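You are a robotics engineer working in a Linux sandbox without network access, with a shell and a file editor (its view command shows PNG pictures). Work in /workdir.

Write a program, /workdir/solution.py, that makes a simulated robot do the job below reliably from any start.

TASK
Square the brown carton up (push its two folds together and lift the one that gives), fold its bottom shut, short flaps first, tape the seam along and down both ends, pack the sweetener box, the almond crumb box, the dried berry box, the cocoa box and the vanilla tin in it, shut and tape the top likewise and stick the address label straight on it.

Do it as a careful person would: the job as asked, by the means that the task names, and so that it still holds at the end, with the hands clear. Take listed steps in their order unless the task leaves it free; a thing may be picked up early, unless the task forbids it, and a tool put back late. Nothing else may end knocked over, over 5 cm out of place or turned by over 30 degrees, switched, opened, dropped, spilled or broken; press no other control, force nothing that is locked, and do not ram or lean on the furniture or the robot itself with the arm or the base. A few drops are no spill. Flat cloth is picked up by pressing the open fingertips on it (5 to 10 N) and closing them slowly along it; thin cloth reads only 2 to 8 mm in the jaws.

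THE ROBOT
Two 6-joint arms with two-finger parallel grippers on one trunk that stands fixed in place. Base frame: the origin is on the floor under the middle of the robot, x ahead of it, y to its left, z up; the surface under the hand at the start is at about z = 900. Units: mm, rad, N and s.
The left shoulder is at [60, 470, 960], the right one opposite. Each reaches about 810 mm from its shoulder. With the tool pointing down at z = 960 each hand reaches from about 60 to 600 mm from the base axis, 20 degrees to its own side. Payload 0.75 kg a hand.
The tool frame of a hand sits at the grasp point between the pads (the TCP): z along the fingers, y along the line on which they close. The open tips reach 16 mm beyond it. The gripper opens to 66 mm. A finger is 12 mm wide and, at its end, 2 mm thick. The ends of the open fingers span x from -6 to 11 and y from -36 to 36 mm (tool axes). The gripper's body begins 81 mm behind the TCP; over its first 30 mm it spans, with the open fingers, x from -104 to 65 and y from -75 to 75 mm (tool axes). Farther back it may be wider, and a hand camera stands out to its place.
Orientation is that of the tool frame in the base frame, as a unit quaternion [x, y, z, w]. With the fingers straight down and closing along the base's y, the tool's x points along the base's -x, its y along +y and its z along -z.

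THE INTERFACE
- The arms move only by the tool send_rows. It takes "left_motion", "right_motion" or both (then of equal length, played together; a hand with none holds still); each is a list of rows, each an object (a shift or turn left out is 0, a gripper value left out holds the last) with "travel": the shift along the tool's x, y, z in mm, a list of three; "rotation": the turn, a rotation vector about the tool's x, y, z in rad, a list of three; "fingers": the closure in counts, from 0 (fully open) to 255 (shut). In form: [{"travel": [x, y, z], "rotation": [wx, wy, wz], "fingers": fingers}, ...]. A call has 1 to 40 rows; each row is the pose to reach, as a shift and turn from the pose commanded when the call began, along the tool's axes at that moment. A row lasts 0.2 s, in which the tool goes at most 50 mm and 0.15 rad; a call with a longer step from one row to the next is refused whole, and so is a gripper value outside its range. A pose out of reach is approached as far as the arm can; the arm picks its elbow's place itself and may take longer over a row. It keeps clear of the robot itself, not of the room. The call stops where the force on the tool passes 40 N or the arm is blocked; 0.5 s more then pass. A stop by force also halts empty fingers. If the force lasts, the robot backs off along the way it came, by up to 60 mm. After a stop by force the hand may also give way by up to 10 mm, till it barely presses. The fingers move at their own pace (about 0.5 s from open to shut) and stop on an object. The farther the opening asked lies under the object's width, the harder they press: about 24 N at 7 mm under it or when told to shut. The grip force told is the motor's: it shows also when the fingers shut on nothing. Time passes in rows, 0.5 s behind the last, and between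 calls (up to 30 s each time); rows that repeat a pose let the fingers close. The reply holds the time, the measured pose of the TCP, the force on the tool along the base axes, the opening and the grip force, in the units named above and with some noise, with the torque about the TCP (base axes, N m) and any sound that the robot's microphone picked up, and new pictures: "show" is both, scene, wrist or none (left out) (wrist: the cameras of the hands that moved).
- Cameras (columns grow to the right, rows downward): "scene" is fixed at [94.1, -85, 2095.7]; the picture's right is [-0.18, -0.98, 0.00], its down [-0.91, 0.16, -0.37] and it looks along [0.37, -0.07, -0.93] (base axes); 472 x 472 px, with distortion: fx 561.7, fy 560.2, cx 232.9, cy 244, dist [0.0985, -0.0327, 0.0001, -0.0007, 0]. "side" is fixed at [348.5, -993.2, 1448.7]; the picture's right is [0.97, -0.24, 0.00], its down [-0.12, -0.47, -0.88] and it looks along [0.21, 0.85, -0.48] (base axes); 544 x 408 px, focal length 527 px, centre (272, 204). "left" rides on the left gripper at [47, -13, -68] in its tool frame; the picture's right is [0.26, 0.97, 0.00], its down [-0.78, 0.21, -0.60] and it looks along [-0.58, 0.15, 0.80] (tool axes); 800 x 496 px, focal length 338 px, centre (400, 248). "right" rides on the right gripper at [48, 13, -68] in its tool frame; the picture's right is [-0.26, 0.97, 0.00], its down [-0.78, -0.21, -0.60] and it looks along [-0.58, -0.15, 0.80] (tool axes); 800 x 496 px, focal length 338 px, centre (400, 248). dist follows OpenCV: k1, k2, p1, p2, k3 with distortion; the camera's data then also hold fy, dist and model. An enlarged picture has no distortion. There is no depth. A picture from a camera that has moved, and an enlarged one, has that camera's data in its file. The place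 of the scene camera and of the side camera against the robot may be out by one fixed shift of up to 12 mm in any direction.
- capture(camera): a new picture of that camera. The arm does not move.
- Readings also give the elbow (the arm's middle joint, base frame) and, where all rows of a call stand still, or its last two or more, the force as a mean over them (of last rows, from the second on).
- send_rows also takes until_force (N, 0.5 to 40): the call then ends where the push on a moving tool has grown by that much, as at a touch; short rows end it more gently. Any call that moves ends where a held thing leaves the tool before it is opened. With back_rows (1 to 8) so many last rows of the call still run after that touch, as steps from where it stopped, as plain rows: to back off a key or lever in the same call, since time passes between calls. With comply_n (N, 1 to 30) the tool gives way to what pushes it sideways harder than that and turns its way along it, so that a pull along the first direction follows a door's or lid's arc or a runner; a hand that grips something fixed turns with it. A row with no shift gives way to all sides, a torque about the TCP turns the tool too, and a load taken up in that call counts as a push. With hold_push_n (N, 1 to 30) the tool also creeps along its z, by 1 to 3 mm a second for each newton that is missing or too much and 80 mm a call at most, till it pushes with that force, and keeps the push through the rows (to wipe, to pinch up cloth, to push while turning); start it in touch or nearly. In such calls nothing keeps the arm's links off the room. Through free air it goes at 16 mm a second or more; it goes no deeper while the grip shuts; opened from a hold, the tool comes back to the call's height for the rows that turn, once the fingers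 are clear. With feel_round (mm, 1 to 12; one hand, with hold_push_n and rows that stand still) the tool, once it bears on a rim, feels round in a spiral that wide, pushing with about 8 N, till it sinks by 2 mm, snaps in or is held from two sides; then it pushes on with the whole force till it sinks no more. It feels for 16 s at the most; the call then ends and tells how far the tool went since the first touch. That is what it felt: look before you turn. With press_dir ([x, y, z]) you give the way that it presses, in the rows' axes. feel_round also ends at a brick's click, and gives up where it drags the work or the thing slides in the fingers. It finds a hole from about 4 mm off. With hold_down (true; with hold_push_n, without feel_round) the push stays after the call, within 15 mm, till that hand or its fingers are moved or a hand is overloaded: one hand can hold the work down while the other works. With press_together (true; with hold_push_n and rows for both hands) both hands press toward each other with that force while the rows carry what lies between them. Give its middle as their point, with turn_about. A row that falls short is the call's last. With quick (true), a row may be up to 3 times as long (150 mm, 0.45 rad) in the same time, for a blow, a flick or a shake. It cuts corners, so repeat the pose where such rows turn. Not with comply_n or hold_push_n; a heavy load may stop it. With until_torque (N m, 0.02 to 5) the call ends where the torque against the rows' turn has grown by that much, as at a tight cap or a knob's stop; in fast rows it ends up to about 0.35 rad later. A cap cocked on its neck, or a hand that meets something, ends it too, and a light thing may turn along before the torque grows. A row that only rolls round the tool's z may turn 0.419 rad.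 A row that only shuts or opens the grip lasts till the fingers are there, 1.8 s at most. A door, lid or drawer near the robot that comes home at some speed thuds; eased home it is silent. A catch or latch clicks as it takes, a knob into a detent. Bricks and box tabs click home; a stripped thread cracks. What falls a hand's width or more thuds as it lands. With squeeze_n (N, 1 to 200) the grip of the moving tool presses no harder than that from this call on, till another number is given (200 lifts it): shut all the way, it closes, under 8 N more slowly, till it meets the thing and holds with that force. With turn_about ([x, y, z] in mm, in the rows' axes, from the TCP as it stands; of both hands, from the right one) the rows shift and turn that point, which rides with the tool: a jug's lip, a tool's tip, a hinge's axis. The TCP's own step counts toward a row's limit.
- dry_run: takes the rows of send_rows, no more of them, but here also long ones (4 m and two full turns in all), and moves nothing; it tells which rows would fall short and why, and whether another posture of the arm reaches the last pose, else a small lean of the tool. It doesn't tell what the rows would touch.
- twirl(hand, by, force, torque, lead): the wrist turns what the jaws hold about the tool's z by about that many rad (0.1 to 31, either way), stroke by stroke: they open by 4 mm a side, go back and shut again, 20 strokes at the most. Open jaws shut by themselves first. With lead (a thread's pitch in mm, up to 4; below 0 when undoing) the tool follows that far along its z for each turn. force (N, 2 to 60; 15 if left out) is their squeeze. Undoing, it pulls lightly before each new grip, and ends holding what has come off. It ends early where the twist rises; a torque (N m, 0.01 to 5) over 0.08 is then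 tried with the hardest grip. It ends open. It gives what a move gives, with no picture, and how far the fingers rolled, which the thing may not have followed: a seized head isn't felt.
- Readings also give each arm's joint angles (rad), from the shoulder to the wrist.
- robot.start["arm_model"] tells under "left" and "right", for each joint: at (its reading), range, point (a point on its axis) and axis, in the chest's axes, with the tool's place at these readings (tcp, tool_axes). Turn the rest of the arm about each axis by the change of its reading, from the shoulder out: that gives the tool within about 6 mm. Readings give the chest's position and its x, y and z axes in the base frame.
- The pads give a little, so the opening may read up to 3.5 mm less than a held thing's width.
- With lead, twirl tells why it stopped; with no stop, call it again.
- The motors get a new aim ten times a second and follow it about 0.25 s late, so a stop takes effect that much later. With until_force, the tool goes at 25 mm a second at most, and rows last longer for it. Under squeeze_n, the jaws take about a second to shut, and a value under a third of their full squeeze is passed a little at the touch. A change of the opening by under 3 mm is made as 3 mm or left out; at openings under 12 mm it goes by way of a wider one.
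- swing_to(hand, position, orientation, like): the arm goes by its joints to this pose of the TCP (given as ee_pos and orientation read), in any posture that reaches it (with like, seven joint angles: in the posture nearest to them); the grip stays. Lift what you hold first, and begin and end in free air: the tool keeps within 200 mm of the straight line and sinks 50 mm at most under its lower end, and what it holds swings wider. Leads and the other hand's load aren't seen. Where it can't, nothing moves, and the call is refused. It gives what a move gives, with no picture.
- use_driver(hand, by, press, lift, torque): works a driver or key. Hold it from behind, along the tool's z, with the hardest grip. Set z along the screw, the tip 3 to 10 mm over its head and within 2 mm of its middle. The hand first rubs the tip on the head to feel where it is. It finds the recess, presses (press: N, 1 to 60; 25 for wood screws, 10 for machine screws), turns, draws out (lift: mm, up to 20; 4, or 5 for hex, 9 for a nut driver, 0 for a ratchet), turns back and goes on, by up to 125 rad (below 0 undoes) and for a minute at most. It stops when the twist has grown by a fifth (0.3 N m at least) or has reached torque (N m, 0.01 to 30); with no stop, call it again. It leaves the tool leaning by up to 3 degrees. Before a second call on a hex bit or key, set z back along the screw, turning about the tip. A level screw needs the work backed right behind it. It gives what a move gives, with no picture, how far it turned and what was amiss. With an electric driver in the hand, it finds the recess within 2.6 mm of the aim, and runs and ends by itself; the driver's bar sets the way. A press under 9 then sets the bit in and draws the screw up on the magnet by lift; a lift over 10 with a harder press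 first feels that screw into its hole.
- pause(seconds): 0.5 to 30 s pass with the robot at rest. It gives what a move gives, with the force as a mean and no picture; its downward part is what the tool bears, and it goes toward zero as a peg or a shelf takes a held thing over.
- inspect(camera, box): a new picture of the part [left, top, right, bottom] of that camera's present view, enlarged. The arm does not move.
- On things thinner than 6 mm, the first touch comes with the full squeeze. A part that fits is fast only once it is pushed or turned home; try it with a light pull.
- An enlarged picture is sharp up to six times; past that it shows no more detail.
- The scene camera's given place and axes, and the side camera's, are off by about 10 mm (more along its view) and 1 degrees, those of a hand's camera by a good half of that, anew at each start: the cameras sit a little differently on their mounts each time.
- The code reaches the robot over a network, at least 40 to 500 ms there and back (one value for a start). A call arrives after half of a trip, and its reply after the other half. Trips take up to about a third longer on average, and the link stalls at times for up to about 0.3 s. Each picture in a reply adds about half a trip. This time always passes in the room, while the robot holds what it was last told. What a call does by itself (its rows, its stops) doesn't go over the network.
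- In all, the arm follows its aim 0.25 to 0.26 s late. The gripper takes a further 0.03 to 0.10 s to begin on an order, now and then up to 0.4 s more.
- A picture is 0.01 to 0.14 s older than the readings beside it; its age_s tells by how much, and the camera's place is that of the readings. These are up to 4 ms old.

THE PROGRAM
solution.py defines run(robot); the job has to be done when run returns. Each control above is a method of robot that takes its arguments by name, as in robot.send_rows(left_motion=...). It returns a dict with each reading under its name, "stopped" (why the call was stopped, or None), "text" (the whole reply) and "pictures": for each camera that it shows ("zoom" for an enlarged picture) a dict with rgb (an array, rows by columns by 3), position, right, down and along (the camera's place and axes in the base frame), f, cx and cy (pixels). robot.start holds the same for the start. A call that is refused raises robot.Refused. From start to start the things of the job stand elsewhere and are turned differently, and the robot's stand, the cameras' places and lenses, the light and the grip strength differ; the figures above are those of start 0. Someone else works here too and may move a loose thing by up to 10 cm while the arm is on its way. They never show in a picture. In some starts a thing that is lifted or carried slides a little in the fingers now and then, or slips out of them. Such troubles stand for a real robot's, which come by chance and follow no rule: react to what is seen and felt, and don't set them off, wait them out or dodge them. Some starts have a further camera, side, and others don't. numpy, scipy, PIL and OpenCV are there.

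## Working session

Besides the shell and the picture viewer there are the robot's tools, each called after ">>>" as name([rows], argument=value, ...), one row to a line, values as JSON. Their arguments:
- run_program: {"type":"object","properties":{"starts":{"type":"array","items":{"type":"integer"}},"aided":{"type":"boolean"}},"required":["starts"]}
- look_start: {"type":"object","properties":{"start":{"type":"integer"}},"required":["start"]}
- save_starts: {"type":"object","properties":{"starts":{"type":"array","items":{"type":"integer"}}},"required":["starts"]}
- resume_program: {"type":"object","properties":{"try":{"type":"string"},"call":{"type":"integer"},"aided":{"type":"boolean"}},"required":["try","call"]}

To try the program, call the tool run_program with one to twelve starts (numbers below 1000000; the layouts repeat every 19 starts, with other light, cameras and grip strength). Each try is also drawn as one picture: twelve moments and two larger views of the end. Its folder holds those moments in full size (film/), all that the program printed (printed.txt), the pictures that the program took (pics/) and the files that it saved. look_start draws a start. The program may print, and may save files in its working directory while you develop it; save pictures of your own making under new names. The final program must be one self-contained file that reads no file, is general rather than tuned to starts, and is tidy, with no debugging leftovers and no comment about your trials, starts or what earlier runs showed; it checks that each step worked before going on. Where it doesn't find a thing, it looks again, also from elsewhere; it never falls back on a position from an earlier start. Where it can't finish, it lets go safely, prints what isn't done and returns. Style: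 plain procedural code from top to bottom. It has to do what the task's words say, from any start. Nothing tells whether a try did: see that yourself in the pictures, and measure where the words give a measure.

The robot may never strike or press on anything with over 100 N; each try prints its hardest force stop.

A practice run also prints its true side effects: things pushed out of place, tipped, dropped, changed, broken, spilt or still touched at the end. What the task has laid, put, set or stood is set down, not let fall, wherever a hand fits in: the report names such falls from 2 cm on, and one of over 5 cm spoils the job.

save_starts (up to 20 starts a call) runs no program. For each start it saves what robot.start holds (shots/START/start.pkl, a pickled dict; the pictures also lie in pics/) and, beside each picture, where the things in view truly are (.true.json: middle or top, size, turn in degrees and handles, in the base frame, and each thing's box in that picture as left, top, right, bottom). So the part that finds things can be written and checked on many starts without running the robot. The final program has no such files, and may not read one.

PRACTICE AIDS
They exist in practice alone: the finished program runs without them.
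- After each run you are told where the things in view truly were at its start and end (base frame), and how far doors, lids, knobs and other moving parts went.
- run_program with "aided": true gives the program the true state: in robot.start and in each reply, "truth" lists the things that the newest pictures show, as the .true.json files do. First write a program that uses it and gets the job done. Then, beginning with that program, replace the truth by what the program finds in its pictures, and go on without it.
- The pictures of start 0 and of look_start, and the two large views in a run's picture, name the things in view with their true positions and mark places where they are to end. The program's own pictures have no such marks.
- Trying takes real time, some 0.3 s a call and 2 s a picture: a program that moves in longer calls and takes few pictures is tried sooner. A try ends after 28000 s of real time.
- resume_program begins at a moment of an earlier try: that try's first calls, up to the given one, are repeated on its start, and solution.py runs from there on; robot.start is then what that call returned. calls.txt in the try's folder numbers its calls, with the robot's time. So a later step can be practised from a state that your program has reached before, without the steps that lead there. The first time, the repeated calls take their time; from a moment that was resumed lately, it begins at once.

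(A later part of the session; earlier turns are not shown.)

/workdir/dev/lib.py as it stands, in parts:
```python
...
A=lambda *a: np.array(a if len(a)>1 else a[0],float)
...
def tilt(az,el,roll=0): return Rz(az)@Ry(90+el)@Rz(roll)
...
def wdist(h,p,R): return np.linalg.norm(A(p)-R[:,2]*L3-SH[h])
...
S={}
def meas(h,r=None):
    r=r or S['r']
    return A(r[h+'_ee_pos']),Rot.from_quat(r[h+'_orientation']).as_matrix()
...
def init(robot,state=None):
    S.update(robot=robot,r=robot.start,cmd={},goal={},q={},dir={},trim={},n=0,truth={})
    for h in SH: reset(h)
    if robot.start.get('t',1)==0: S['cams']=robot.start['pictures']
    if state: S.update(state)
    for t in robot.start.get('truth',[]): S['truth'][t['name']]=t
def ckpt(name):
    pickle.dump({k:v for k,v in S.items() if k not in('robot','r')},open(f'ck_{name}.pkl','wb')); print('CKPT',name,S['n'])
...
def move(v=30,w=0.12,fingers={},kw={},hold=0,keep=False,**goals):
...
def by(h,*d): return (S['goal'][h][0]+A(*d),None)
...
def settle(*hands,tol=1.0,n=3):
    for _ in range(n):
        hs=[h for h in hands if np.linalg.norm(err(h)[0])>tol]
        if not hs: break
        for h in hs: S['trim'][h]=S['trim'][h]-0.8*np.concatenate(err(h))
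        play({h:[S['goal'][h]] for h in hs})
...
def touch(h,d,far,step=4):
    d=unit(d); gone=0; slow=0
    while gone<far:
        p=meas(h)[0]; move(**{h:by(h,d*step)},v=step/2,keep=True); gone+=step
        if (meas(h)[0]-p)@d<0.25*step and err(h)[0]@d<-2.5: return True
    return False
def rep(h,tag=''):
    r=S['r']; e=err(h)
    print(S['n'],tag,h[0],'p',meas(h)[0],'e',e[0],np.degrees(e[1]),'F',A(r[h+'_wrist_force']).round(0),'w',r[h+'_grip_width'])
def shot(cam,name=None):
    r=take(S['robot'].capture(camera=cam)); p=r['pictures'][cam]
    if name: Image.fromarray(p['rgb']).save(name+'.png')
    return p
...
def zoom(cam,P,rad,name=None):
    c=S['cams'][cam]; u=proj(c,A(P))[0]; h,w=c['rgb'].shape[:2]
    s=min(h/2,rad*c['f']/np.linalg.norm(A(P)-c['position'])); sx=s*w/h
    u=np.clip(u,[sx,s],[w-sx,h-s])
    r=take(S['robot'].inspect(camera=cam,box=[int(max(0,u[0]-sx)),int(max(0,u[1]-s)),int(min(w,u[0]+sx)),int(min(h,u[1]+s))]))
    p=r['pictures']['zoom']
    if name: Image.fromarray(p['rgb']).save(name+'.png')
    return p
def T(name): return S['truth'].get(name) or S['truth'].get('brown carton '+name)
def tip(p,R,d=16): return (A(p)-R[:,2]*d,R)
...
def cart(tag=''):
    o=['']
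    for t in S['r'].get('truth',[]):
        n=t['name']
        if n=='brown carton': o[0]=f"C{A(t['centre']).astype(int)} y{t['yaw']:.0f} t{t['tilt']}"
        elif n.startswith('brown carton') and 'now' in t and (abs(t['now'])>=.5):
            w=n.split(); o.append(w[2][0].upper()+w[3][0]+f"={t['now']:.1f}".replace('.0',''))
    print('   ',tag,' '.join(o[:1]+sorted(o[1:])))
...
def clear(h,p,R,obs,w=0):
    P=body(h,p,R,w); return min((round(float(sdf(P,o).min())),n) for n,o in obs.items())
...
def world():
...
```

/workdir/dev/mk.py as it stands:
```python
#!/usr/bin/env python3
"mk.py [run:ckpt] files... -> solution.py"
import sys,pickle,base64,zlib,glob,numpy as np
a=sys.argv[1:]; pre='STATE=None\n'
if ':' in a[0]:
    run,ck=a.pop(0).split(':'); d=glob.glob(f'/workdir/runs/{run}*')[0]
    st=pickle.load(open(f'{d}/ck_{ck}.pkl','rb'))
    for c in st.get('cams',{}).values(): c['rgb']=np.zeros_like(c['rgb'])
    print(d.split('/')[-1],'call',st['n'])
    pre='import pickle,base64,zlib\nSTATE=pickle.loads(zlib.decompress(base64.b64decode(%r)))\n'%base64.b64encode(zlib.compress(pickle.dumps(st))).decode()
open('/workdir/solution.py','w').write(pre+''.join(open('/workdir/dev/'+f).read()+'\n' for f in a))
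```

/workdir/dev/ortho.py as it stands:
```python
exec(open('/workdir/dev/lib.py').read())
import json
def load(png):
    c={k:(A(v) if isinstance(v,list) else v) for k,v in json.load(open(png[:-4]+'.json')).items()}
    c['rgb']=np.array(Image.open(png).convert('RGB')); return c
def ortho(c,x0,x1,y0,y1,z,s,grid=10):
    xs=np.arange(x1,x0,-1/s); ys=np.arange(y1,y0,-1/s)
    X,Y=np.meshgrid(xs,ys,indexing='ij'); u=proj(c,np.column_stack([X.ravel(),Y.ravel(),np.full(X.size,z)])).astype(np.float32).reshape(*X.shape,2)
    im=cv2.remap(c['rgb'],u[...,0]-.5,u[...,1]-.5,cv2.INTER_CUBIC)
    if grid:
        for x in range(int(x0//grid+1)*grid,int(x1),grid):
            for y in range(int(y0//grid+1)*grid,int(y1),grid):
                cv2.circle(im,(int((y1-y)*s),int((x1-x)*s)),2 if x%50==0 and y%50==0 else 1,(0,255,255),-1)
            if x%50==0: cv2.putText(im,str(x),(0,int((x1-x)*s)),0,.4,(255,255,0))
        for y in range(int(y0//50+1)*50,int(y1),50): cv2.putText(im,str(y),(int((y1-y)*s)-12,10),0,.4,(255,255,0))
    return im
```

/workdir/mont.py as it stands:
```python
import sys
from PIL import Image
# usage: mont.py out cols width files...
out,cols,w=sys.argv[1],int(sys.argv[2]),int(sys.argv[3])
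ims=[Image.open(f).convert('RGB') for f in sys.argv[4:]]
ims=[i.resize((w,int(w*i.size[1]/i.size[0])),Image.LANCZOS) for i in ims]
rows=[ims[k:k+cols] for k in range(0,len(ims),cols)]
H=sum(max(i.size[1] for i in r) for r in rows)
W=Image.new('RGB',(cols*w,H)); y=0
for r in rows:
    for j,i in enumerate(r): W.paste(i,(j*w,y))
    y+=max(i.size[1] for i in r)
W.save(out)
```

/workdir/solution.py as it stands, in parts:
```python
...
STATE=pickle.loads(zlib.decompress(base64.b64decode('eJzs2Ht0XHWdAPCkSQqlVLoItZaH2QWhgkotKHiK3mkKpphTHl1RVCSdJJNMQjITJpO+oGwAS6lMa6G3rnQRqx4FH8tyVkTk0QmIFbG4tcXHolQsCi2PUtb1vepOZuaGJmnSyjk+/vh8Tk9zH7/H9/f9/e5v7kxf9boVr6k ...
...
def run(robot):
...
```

```bash
cd /workdir/dev
python3 - <<'E'
exec(open('/workdir/dev/ortho.py').read())
c=load('/workdir/shots/15/pics/000_scene.png')
Image.fromarray(ortho(c,100,900,-800,400,900,1.0,50)).save('/workdir/pics/a.png')
E
```

```text
(no output)
```

View /workdir/pics/a.png

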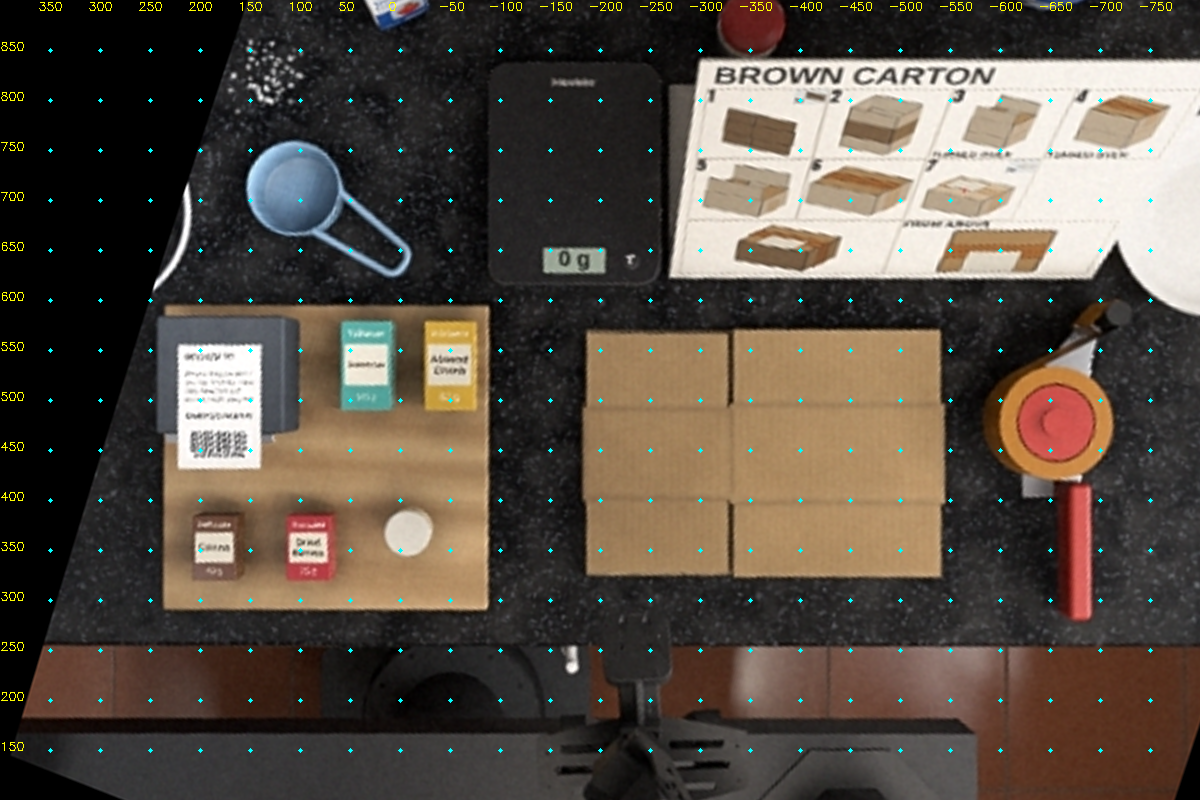

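```bash
cd /workdir && cat dev/lib.py && cat dev/mk.py && ls dev runs
```

```text
import numpy as np, cv2, time, pickle
from PIL import Image
from scipy.spatial.transform import Rotation as Rot
np.set_printoptions(precision=1, suppress=True, linewidth=200)
A=lambda *a: np.array(a if len(a)>1 else a[0],float)
def unit(v): v=A(v); return v/np.linalg.norm(v)
def rv(v): return Rot.from_rotvec(v).as_matrix()
def logr(R): return Rot.from_matrix(R).as_rotvec()
def Ry_(a): c,s=np.cos(a),np.sin(a); return np.array([[c,0,s],[0,1,0],[-s,0,c]])
def Rz_(a): c,s=np.cos(a),np.sin(a); return np.array([[c,-s,0],[s,c,0],[0,0,1]])
def Rz(d): return Rz_(np.radians(d))
def Ry(d): return Ry_(np.radians(d))
def Rx(d): return rv([np.radians(d),0,0])
def frame(z,y=None,x=None):
    z=unit(z)
    if y is not None:
        y=A(y); y=unit(y-z*(y@z)); x=np.cross(y,z)
    else:
        x=A(x); x=unit(x-z*(x@z)); y=np.cross(z,x)
    return np.column_stack([x,y,z])
DOWN=frame([0,0,-1],[0,1,0]); UP=A(0,0,1)
def tilt(az,el,roll=0): return Rz(az)@Ry(90+el)@Rz(roll)
SH={'left':A(60,470,960),'right':A(60,-470,960)}
L1,L2,L3,OFF=305.94,300.0,200.0,0.1974
QLO=A(-3.054,-1.815,0.035,-3.054,-1.8326,-3.054); QHI=A(3.054,1.2217,3.1067,3.054,2.199,3.054)
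SGN={'left':-1,'right':1}
def fk(h,q):
    s=SGN[h]; B=Rz_(s*q[0]); F=B@Ry_(q[1]+q[2])
    R=F@Rz_(s*q[3])@Ry_(q[4])@Rz_(s*q[5])
    e=SH[h]+B@Ry_(q[1]+OFF)[:,2]*L1; w=e+F[:,2]*L2
    return w+R[:,2]*L3,R,e,w
def iks(h,p,R):
    s=SGN[h]; d=A(p)-R[:,2]*L3-SH[h]; D=np.linalg.norm(d)
    if D>L1+L2-2 or D<60: return []
    az=np.arctan2(d[1],d[0]); th=np.arctan2(np.hypot(d[0],d[1]),d[2])
    a=np.arccos((L1*L1+D*D-L2*L2)/(2*L1*D)); b=np.arccos((L2*L2+D*D-L1*L1)/(2*L2*D))
    q1=th-a-OFF; q2=th+b-q1
    M=(Rz_(az)@Ry_(q1+q2)).T@R; out=[]
    for g in (1,-1):
        q4=g*np.arccos(np.clip(M[2,2],-1,1))
        out.append(A(s*az,q1,q2,s*np.arctan2(g*M[1,2],g*M[0,2]),q4,s*np.arctan2(g*M[2,1],-g*M[2,0])))
    return out
def ik(h,p,R,near=None):
    qs=[q for q in iks(h,p,R) if (q>QLO+.03).all() and (q<QHI-.03).all()]
    if not qs: return None
    if near is None: return qs[0]
    return min(qs,key=lambda q:np.abs(q-near)[3:].sum())
def wdist(h,p,R): return np.linalg.norm(A(p)-R[:,2]*L3-SH[h])
FR=A(.0045,.008,.008,.0024,.003,.005)
def sag(h,q):
    p,R,el,w=fk(h,q); u=A(np.cos(q[0]*SGN[h]),np.sin(q[0]*SGN[h]),0)
    g=[(el-SH[h])@u/300,(w-el)@u/300,R[:,2]@u]; tz=np.cross(R[:,2],-UP)
    return A(0,.0164*g[0]+.0097*g[1]+.0047*g[2],.011*g[1]-.002*g[2],.015*SGN[h]*tz@unit(w-el),.005*tz@R@Rz_(-SGN[h]*q[5])[:,1],0)
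S={}
def meas(h,r=None):
    r=r or S['r']
    return A(r[h+'_ee_pos']),Rot.from_quat(r[h+'_orientation']).as_matrix()
def joints(h): return np.delete(A(S['r'][h+'_joint angles']),2)
def reset(h,cmd=None):
    S['goal'][h]=meas(h); S['q'][h]=joints(h); S['dir'][h]=np.zeros(6); S['trim'][h]=np.zeros(6)
    S['cmd'][h]=cmd or fk(h,joints(h)-sag(h,joints(h)))[:2]
def init(robot,state=None):
    S.update(robot=robot,r=robot.start,cmd={},goal={},q={},dir={},trim={},n=0,truth={})
    for h in SH: reset(h)
    if robot.start.get('t',1)==0: S['cams']=robot.start['pictures']
    if state: S.update(state)
    for t in robot.start.get('truth',[]): S['truth'][t['name']]=t
def ckpt(name):
    pickle.dump({k:v for k,v in S.items() if k not in('robot','r')},open(f'ck_{name}.pkl','wb')); print('CKPT',name,S['n'])
def take(r):
    S['n']+=1
    S['r']={**S['r'],**r}
    for t in r.get('truth',[]): S['truth'][t['name']]=t
    if r.get('stopped'): print('  STOP',S['n'],r['stopped'])
    for k in r:
        if 'sound' in k or 'heard' in k: print('  SOUND',k,r[k])
    return r
def interp(p0,R0,p1,R1,n):
    w=logr(R0.T@R1)
    return [(p0+(p1-p0)*k/n,R0@rv(w*k/n)) for k in range(1,n+1)]
def nsteps(p0,R0,p1,R1,v,w):
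    return max(1,int(np.ceil(max(np.linalg.norm(p1-p0)/v,np.linalg.norm(logr(R0.T@R1))/w)-1e-9)))
def commands(h,path,keep=False):
    out=[]; q=S['q'][h]; d=S['dir'][h]; trim=S['trim'][h]; g=S['goal'][h]
    for p,R in path:
        if not keep: trim=trim*np.exp(-np.linalg.norm(p-g[0])/200-np.linalg.norm(logr(R.T@g[1])))
        g=(p,R)
        qn=ik(h,p+trim[:3],rv(trim[3:])@R,q)
        if qn is None or np.abs(qn-q).max()>0.9: raise ValueError(f'{h} cannot reach {p} z={R[:,2]*100} d={wdist(h,p,R):.0f} q={q} -> {iks(h,p,R)}')
        d=np.clip(d+(qn-q)/(.5*FR),-1,1); q=qn
        out.append(fk(h,q-sag(h,q)+FR*d)[:2])
    return out,(q,d,trim,g)
def play(paths,fingers={},keep=False,**kw):
    n=max(len(p) for p in paths.values()); cm={}; st={}
    for h,path in paths.items(): cm[h],st[h]=commands(h,(list(path)+[path[-1]]*n)[:n],keep)
    for h in paths: S['q'][h],S['dir'][h],S['trim'][h],S['goal'][h]=st[h]
    rows={h:[] for h in paths}; cur=dict(S['cmd'])
    for i in range(n):
        m=max(nsteps(*cur[h],*cm[h][i],49,.148) for h in paths)
        for h in paths:
            f=fingers.get(h); f=f[min(i,len(f)-1)] if isinstance(f,list) else f
            rows[h]+=[(p,R,f) for p,R in interp(*cur[h],*cm[h][i],m)]; cur[h]=cm[h][i]
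    n=len(rows[h]); size=int(np.ceil(n/np.ceil(n/40))); k=0
    while k<n:
        args={}; m=size
        for h in paths:
            for i,(p,R,f) in enumerate(rows[h][k:k+size]):
                if np.linalg.norm(logr(S['cmd'][h][1].T@R))>2.8: m=min(m,i); break
        for h in paths:
            p0,R0=S['cmd'][h]
            args[h+'_motion']=[{'travel':(R0.T@(p-p0)).tolist(),'rotation':logr(R0.T@R).tolist(),**({} if f is None else {'fingers':int(f)})} for p,R,f in rows[h][k:k+m]]
            S['cmd'][h]=rows[h][k:k+m][-1][:2]
        k+=m
        r=take(S['robot'].send_rows(**args,**kw))
        if 'short' in r['text']: print('  SHORT',S['n'],[l for l in r['text'].split('\n') if 'short' in l])
        if r.get('stopped'):
            for h in paths: reset(h,meas(h))
            break
    return r
def move(v=30,w=0.12,fingers={},kw={},hold=0,keep=False,**goals):
    goals={h:(g if isinstance(g,list) else [g]) for h,g in goals.items()}
    m=max(len(g) for g in goals.values())
    paths={h:[] for h in goals}; cur={h:S['goal'][h] for h in goals}
    for i in range(m):
        nx={}
        for h,g in goals.items():
            p,R=g[min(i,len(g)-1)]
            nx[h]=(cur[h][0] if p is None else A(p),cur[h][1] if R is None else R)
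        n=max(nsteps(*cur[h],*nx[h],v,w) for h in goals)
        for h in goals: paths[h]+=interp(*cur[h],*nx[h],n)
        cur=nx
    for h in goals: paths[h]+=[paths[h][-1]]*hold
    return play(paths,fingers,keep,**kw)
def by(h,*d): return (S['goal'][h][0]+A(*d),None)
def grip(h,f,**kw): return play({h:[S['goal'][h]]},{h:f},**kw)
def err(h):
    p,R=meas(h); pc,Rc=S['goal'][h]
    return p-pc,logr(R@Rc.T)
def settle(*hands,tol=1.0,n=3):
    for _ in range(n):
        hs=[h for h in hands if np.linalg.norm(err(h)[0])>tol]
        if not hs: break
        for h in hs: S['trim'][h]=S['trim'][h]-0.8*np.concatenate(err(h))
        play({h:[S['goal'][h]] for h in hs})
def swing(h,p,R,near=None):
    q=ik(h,p,R,near); assert q is not None,('no ik',h,p,wdist(h,p,R),iks(h,p,R))
    pc,Rc=fk(h,q-sag(h,q))[:2]
    r=take(S['robot'].swing_to(hand=h,position=pc.tolist(),orientation=Rot.from_matrix(Rc).as_quat().tolist(),like=np.insert(q,2,0).tolist()))
    reset(h,(pc,Rc)); S['goal'][h]=(A(p),R); S['q'][h]=q
    return r
def touch(h,d,far,step=4):
    d=unit(d); gone=0; slow=0
    while gone<far:
        p=meas(h)[0]; move(**{h:by(h,d*step)},v=step/2,keep=True); gone+=step
        if (meas(h)[0]-p)@d<0.25*step and err(h)[0]@d<-2.5: return True
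    return False
def rep(h,tag=''):
    r=S['r']; e=err(h)
    print(S['n'],tag,h[0],'p',meas(h)[0],'e',e[0],np.degrees(e[1]),'F',A(r[h+'_wrist_force']).round(0),'w',r[h+'_grip_width'])
def shot(cam,name=None):
    r=take(S['robot'].capture(camera=cam)); p=r['pictures'][cam]
    if name: Image.fromarray(p['rgb']).save(name+'.png')
    return p
def proj(c,P):
    d=np.atleast_2d(P)-c['position']; z=d@c['along']; x=d@c['right']/z; y=d@c['down']/z
    if 'dist' in c:
        k=c['dist']; r2=x*x+y*y; g=1+k[0]*r2+k[1]*r2*r2+k[4]*r2**3
        x,y=x*g+2*k[2]*x*y+k[3]*(r2+2*x*x),y*g+k[2]*(r2+2*y*y)+2*k[3]*x*y
    return np.column_stack([c['cx']+c['f']*x,c['cy']+c.get('fy',c['f'])*y])
def zoom(cam,P,rad,name=None):
    c=S['cams'][cam]; u=proj(c,A(P))[0]; h,w=c['rgb'].shape[:2]
    s=min(h/2,rad*c['f']/np.linalg.norm(A(P)-c['position'])); sx=s*w/h
    u=np.clip(u,[sx,s],[w-sx,h-s])
    r=take(S['robot'].inspect(camera=cam,box=[int(max(0,u[0]-sx)),int(max(0,u[1]-s)),int(min(w,u[0]+sx)),int(min(h,u[1]+s))]))
    p=r['pictures']['zoom']
    if name: Image.fromarray(p['rgb']).save(name+'.png')
    return p
def T(name): return S['truth'].get(name) or S['truth'].get('brown carton '+name)
def tip(p,R,d=16): return (A(p)-R[:,2]*d,R)
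def az(h,p): return np.degrees(np.arctan2(p[1]-SH[h][1],p[0]-SH[h][0]))
def cart(tag=''):
    o=['']
    for t in S['r'].get('truth',[]):
        n=t['name']
        if n=='brown carton': o[0]=f"C{A(t['centre']).astype(int)} y{t['yaw']:.0f} t{t['tilt']}"
        elif n.startswith('brown carton') and 'now' in t and (abs(t['now'])>=.5):
            w=n.split(); o.append(w[2][0].upper()+w[3][0]+f"={t['now']:.1f}".replace('.0',''))
    print('   ',tag,' '.join(o[:1]+sorted(o[1:])))
def handpts(h,w=0):
    P=[]
    for s in (1,-1):
        for z,xs,ys in [(-20,(-15,19),(0,14)),(-52,(-29,29),(3,27)),(-75,(-20,20),(27,))]:
            P+=[(x,s*(w/2+y),z,0) for x in xs for y in ys]
    P+=[(x,y,z,0) for x in(-22,22) for y in(-75,-50,-25,0,25,50,75) for z in(-78,-108)]
    P+=[(55,15*SGN[h],-76,14),(35,15*SGN[h],-86,6)]+[(x,y,z,0) for x in(-104,-80,-55) for y in(-22,22) for z in(-98,-140)]
    P+=[(0,0,z,35) for z in(-135,-165,-200)]
    return A(P)
def body(h,p,R,w=0,q=None):
    P=handpts(h,w); out=np.column_stack([p+P[:,:3]@R.T,P[:,3]])
    q=ik(h,p,R) if q is None else q
    if q is not None:
        _,_,e,wr=fk(h,q); out=np.vstack([out,[[*(wr+(e-wr)*t),36] for t in np.linspace(.15,1,7)]])
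    return out
def sdf(P,ob):
    c,R,hs=ob; d=(P[:,:3]-c)@R
    d=np.abs(d)-hs if len(hs)==3 else np.column_stack([np.hypot(d[:,0],d[:,1])-hs[0],np.abs(d[:,2])-hs[1]])
    return np.linalg.norm(np.maximum(d,0),axis=1)+np.minimum(d.max(1),0)-(P[:,3] if P.shape[1]>3 else 0)
def clear(h,p,R,obs,w=0):
    P=body(h,p,R,w); return min((round(float(sdf(P,o).min())),n) for n,o in obs.items())
def gunobs(c,yaw):
    R=Rz(yaw); c=A(c[0],c[1],929)
    return {'roll':(c+R@A(37,9,0),R,A(54,29)),'handle':(c+R@A(-90,-18,-5),R,A(64,11,23)),'guntip':(c+R@A(120,-40,0),R,A(34,24,29))}
def world():
    o={}
    for n in ['sweetener box','almond crumb box','dried berry box','cocoa box','vanilla tin']:
        t=T(n); o[n.split()[0]]=(A(t['centre']),Rz(t['yaw']),A(t['size'])/2)
    s=S.setdefault('S0',A(T('sweetener box')['centre'])*[1,1,0])
    o['board']=(s+A(-90,45,907),np.eye(3),A(150,160,7)); o['feeder']=(s+A(-13,130,951),np.eye(3),A(62,60,38))
    o['sheet']=(s+A(185,-505,1033),Ry(30),A(5,230,155)); o['counter']=(s+A(40,0,880),np.eye(3),A(300,1500,20))
    t=T('red tape gun'); o.update(gunobs(t['centre'],t['yaw']) if t else gunobs(s+A(-90,-670,0),0))
    return o
#!/usr/bin/env python3
"mk.py [run:ckpt] files... -> solution.py"
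import sys,pickle,base64,zlib,glob,numpy as np
a=sys.argv[1:]; pre='STATE=None\n'
if ':' in a[0]:
    run,ck=a.pop(0).split(':'); d=glob.glob(f'/workdir/runs/{run}*')[0]
    st=pickle.load(open(f'{d}/ck_{ck}.pkl','rb'))
    for c in st.get('cams',{}).values(): c['rgb']=np.zeros_like(c['rgb'])
    print(d.split('/')[-1],'call',st['n'])
    pre='import pickle,base64,zlib\nSTATE=pickle.loads(zlib.decompress(base64.b64decode(%r)))\n'%base64.b64encode(zlib.compress(pickle.dumps(st))).decode()
open('/workdir/solution.py','w').write(pre+''.join(open('/workdir/dev/'+f).read()+'\n' for f in a))
dev:
c16.py
cams.py
e1.py
e2.py
e3.py
e4.py
e5.py
e6.py
e7.py
fit_sag.py
lib.py
lib0.py
mk.py
mk.sh
ortho.py

runs:
002_start0
003_start0
004_start0
005_start16
006_start16
007_start16
008_start16
009_start16
009_start25
010_start16
011_start16
012_start16
```

View /workdir/start0/pics/000_side.png

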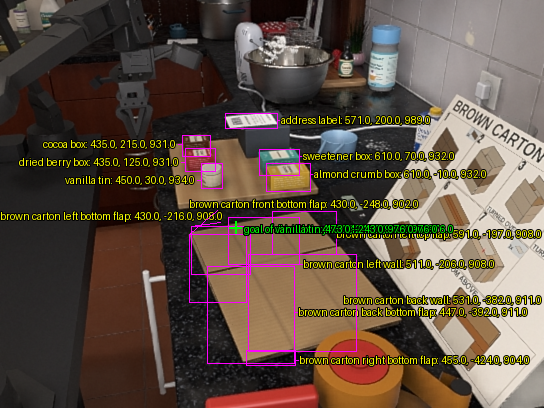

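```bash
cd /workdir && cat dev/e7.py && python3 - <<'E'
import json
for s in range(19):
    try: t=json.load(open(f'shots/{s}/pics/000_scene.true.json'))
    except Exception as e:
        import glob; print(glob.glob(f'shots/{s}/*')); break
    t=t if isinstance(t,list) else t.get('things',t)
    d={x['name']:x for x in t}
    print(s,d['brown carton']['centre'],d['brown carton']['yaw'],d['sweetener box']['centre'][:2],(d.get('red tape gun') or {}).get('centre'),(d.get('red tape gun') or {}).get('yaw'))
E
```

```text
def run(robot):
    init(robot,STATE)
    t=T('right wall'); yr=t['centre'][1]-72.5; yl=yr+355; x=t['centre'][0]
    RR=tilt(50,56,0); print(clear('right',*tip([x-10,yr-10,903],RR),world()))
    move(right=[by('right',0,0,50),tip([x-10,yr-10,950],RR)])
    move(right=tip([x-10,yr-10,915],RR),v=20)
    z0=S['z0']
    touch('right',-UP,30); rep('right','table'); z0['right']=meas('right')[0][2]
    ckpt('a')
    for h,dz in [('left',1.5),('right',1.5)]:
        p=S['goal'][h][0].copy(); p[2]=z0[h]+dz
        move(**{h:(p,None)}); settle(h,tol=.7); rep(h)
    move(left=by('left',0,-11,0),right=by('right',0,13,0),v=4,keep=True); rep('left');rep('right'); cart()
    zoom('scene',[x,yr,905],35,'r0')
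    for k in range(5):
        move(left=by('left',0,-2,0),right=by('right',0,10,2),v=4,keep=True); rep('right'); cart()
    rep('left')
    for k in range(4):
        move(right=by('right',0,3,12),v=4,keep=True); rep('right'); cart()
    zoom('scene',[475,-230,950],230,'a90')
0 [514.0, -238.0, 902.0] -83.0 [610.0, 70.0] None None
1 [464.0, -244.0, 902.0] -109.0 [560.0, 20.0] None None
2 [493.0, -273.0, 902.0] -87.0 [560.0, 20.0] None None
3 [523.0, -230.0, 902.0] -79.0 [610.0, 70.0] None None
4 [504.0, -224.0, 902.0] -106.0 [610.0, 70.0] None None
5 [482.0, -299.0, 902.0] -89.0 [560.0, 20.0] None None
6 [412.0, -75.0, 902.0] -95.0 [560.0, 220.0] [467.0, -423.0, 929.0] 0.0
7 [412.0, -304.0, 902.0] -60.0 [560.0, 20.0] None None
8 [494.0, -268.0, 902.0] -84.0 [530.0, 5.0] None None
9 [440.0, -281.0, 902.0] -70.0 [560.0, 20.0] None None
10 [417.0, -149.0, 902.0] -79.0 [560.0, 120.0] None None
11 [427.0, -237.0, 902.0] -95.0 [560.0, 120.0] None None
12 [458.0, -230.0, 902.0] -77.0 [560.0, 120.0] None NoneTraceback (most recent call last):
  File "<stdin>", line 8, in <module>
KeyError: 'brown carton'
```

```bash
cd /workdir/dev && cat >> lib.py <<'E'
def cframe():
    t=T('brown carton'); y=np.radians(t['yaw']); es=A(np.cos(y),np.sin(y),0); eu=A(-np.sin(y),np.cos(y),0)
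    o=A(t['centre'])-105*es; o[2]=0
    return (lambda s,u,z: o+s*es+u*eu+z*UP),t['yaw']+90,es,eu
def fing(p,R,side,w=66,d=16):
    "pose that puts the tip of the finger on the tool's side*y at p"
    return (A(p)-R[:,2]*d-R[:,1]*side*(w/2+1),R)
E
cat > e8.py <<'E'
def run(robot):
    init(robot,STATE)
    C,a,es,eu=cframe(); print(C(0,0,0),a)
    RR=tilt(a,30,90); sd=1 if RR[2,1]<0 else -1
    RL=tilt(-65,45,0); pl=C(12,-30,907)
    print(clear('left',*tip(pl,RL),world()),wdist('left',*tip(pl,RL)))
    move(left=tip(pl+A(0,0,120),RL),right=fing(C(178,-140,1020),RR,sd),fingers={'left':255},v=45)
    move(left=tip(pl+A(0,0,15),RL),right=fing(C(178,-140,915),RR,sd),v=25)
    settle('left','right')
    touch('left',-UP,30); rep('left','top')
    move(left=by('left',0,0,-12),keep=True); rep('left','press')
    touch('right',-UP,30); rep('right','table'); z0=meas('right')[0][2]
    S['z0']=z0
    p=S['goal']['right'][0].copy(); p[2]=z0+4.5
    move(right=(p+A(0,0,3),None)); move(right=(p,None)); settle('right',tol=.7); rep('right'); cart()
    ckpt('a')
    zoom('side',C(178,-120,905),50,'s0'); shot('right','w0')
    for k in range(3):
        move(right=by('right',*(eu*9)),v=4,keep=True); rep('right'); cart()
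    zoom('side',C(178,-120,905),50,'s1'); shot('right','w1')
    for k in range(5):
        move(right=by('right',*(eu*12)),v=4,keep=True); rep('right'); cart()
    zoom('side',C(178,-60,905),200,'s2')
E
./mk.py lib.py e8.py
```

```text
(no output)
```

>>> run_program(starts=[16], aided=true)

```text
start 16: the program crashed; ended at 0 s after 0 calls; force stops 0; side effects: none; picture: runs/013_start16/film.png
truly, at the start (base frame, mm): brown carton middle [475.0, -195.0, 902.0], turned -90.0 degrees; sweetener box middle [560.0, 120.0, 932.0], turned -90.0 degrees; brown carton inside top [432.0, -195.0, 976.0], turned -90.0 degrees; almond crumb box middle [560.0, 40.0, 932.0], turned -90.0 degrees; dried berry box middle [385.0, 175.0, 931.0], turned -90.0 degrees; cocoa box middle [385.0, 265.0, 931.0], turned -90.0 degrees; vanilla tin middle [400.0, 80.0, 934.0], turned -90.0 degrees; address label middle [521.0, 250.0, 989.0], turned -90.0 degrees; brown carton left bottom flap middle [393.0, -162.0, 908.0], turned to 0.0 degrees (shut 90.0, open 0.0); brown carton front bottom flap middle [389.0, -195.0, 902.0], turned to 0.0 degrees (shut 90.0, open 0.0); brown carton left wall middle [475.0, -162.0, 908.0], turned to 2.0 degrees (shut 90.0, open 0.0); brown carton back bottom flap middle [389.0, -340.0, 911.0], turned to 0.0 degrees (shut 90.0, open 0.0); brown carton left top flap middle [556.0, -162.0, 908.0], turned to 0.0 degrees (shut 90.0, open 0.0); brown carton right bottom flap middle [393.0, -373.0, 904.0], turned to -0.0 degrees (shut 90.0, open 0.0); brown carton front top flap middle [560.0, -195.0, 902.0], turned to 0.0 degrees (shut 90.0, open 0.0); brown carton back wall middle [475.0, -340.0, 911.0], turned to 178.0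 degrees (shut 90.0, open 0.0)
truly, at the end (base frame, mm): brown carton middle [475.0, -195.0, 902.0], turned -90.0 degrees; sweetener box middle [560.0, 120.0, 932.0], turned -90.0 degrees; brown carton inside top [432.0, -195.0, 976.0], turned -90.0 degrees; almond crumb box middle [560.0, 40.0, 932.0], turned -90.0 degrees; dried berry box middle [385.0, 175.0, 931.0], turned -90.0 degrees; cocoa box middle [385.0, 265.0, 931.0], turned -90.0 degrees; vanilla tin middle [400.0, 80.0, 934.0], turned -90.0 degrees; address label middle [521.0, 250.0, 989.0], turned -90.0 degrees; brown carton left bottom flap middle [393.0, -162.0, 908.0], turned to 0.0 degrees (shut 90.0, open 0.0); brown carton front bottom flap middle [389.0, -195.0, 902.0], turned to 0.0 degrees (shut 90.0, open 0.0); brown carton left wall middle [475.0, -162.0, 908.0], turned to 2.0 degrees (shut 90.0, open 0.0); brown carton back bottom flap middle [389.0, -340.0, 911.0], turned to 0.0 degrees (shut 90.0, open 0.0); brown carton left top flap middle [556.0, -162.0, 908.0], turned to 0.0 degrees (shut 90.0, open 0.0); brown carton right bottom flap middle [393.0, -373.0, 904.0], turned to -0.0 degrees (shut 90.0, open 0.0); brown carton front top flap middle [560.0, -195.0, 902.0], turned to 0.0 degrees (shut 90.0, open 0.0); brown carton back wall middle [475.0, -340.0, 911.0], turned to 178.0 degrees (shut 90.0, open 0.0)
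truly, parts that move: brown carton left bottom flap turns from 90 (shut) to 0 (open) degrees: 0 at the start, 0 to 0 on the way, 0 at the end; brown carton front bottom flap turns from 90 (shut) to 0 (open) degrees: 0 at the start, 0 to 0 on the way, 0 at the end; brown carton left wall turns from 90 (shut) to 0 (open) degrees: 2 at the start, 2 to 2 on the way, 2 at the end; brown carton back bottom flap turns from 90 (shut) to 0 (open) degrees: 0 at the start, 0 to 0 on the way, 0 at the end; brown carton left top flap turns from 90 (shut) to 0 (open) degrees: 0 at the start, 0 to 0 on the way, 0 at the end; brown carton right bottom flap turns from 90 (shut) to 0 (open) degrees: -0 at the start, -0 to -0 on the way, -0 at the end; brown carton front top flap turns from 90 (shut) to 0 (open) degrees: 0 at the start, 0 to 0 on the way, 0 at the end; brown carton back wall turns from 90 (shut) to 0 (open) degrees: 178 at the start, 178 to 178 on the way, 178 at the end
[475. -90.   0.] 0.0
(13, 'board') 548.2914047118062
Traceback (most recent call last):
  File "solution.py", line 237, in run
    move(left=tip(pl+A(0,0,120),RL),right=fing(C(178,-140,1020),RR,sd),fingers={'left':255},v=45)
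    ~~~~^^^^^^^^^^^^^^^^^^^^^^^^^^^^^^^^^^^^^^^^^^^^^^^^^^^^^^^^^^^^^^^^^^^^^^^^^^^^^^^^^^^^^^^^^
  File "solution.py", line 134, in move
    return play(paths,fingers,keep,**kw)
  File "solution.py", line 96, in play
    for h,path in paths.items(): cm[h],st[h]=commands(h,(list(path)+[path[-1]]*n)[:n],keep)
                                             ~~~~~~~~^^^^^^^^^^^^^^^^^^^^^^^^^^^^^^^^^^^^^^
  File "solution.py", line 90, in commands
    if qn is None or np.abs(qn-q).max()>0.9: raise ValueError(f'{h} cannot reach {p} z={R[:,2]*100} d={wdist(h,p,R):.0f} q={q} -> {iks(h,p,R)}')
                                             ^^^^^^^^^^^^^^^^^^^^^^^^^^^^^^^^^^^^^^^^^^^^^^^^^^^^^^^^^^^^^^^^^^^^^^^^^^^^^^^^^^^^^^^^^^^^^^^^^^^
ValueError: right cannot reach [ 334.5 -258.5 1061.1] z=[ 84.    4.3 -54.1] d=310 q=[ 1.1 -0.4  2.2 -1.   0.9  2.9] -> [array([ 1.1, -0.4,  2.3, -1.1,  1. ,  3.1]), array([ 1.1, -0.4,  2.3,  2.1, -1. , -0.1])]
```

```bash
cd /workdir/dev && sed -i 's/RR=tilt(a,30,90)/RR=tilt(a,30,-90)/' e8.py && ./mk.py lib.py e8.py && cat > sim.py <<'E'
"dry check of a solution.py against a kinematic stand-in: sim.py start"
import sys,pickle,json,numpy as np,runpy,os
from scipy.spatial.transform import Rotation as Rot
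os.makedirs('/tmp/dry',exist_ok=True); os.chdir('/tmp/dry')
g=runpy.run_path('/workdir/solution.py')
st=pickle.load(open(f'/workdir/shots/{sys.argv[1]}/start.pkl','rb'))
tr={}
for c in ('scene','side'):
    t=json.load(open(f'/workdir/shots/{sys.argv[1]}/pics/000_{c}.true.json'))
    for x in (t if isinstance(t,list) else t['things']): tr[x['name']]=x
st['truth']=list(tr.values())
class R:
    start=st
    class Refused(Exception): pass
    def rd(s):
        S=g['run'].__globals__['S']; r={'text':'','stopped':None,'truth':[]}
        for h in('left','right'):
            p,Rm=S['goal'][h]; r[h+'_ee_pos']=p; r[h+'_orientation']=Rot.from_matrix(Rm).as_quat(); r[h+'_joint angles']=np.insert(S['q'][h],2,0)
        return r
    def send_rows(s,**k): return s.rd()
    def swing_to(s,**k): return s.rd()
    def pause(s,**k): return s.rd()
    def capture(s,camera): return {'pictures':{camera:st['pictures'][camera]}}
    def inspect(s,camera,box): return {'pictures':{'zoom':st['pictures'][camera]}}
G=g['run'].__globals__
G['touch']=lambda *a,**k: True
G['rep']=G['cart']=lambda *a,**k: None
g['run'](R()); print('dry ok')
E
python3 sim.py 16
```

```text
[475. -90.   0.] 0.0
(13, 'board') 548.2914047118062
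CKPT a 5
dry ok
```

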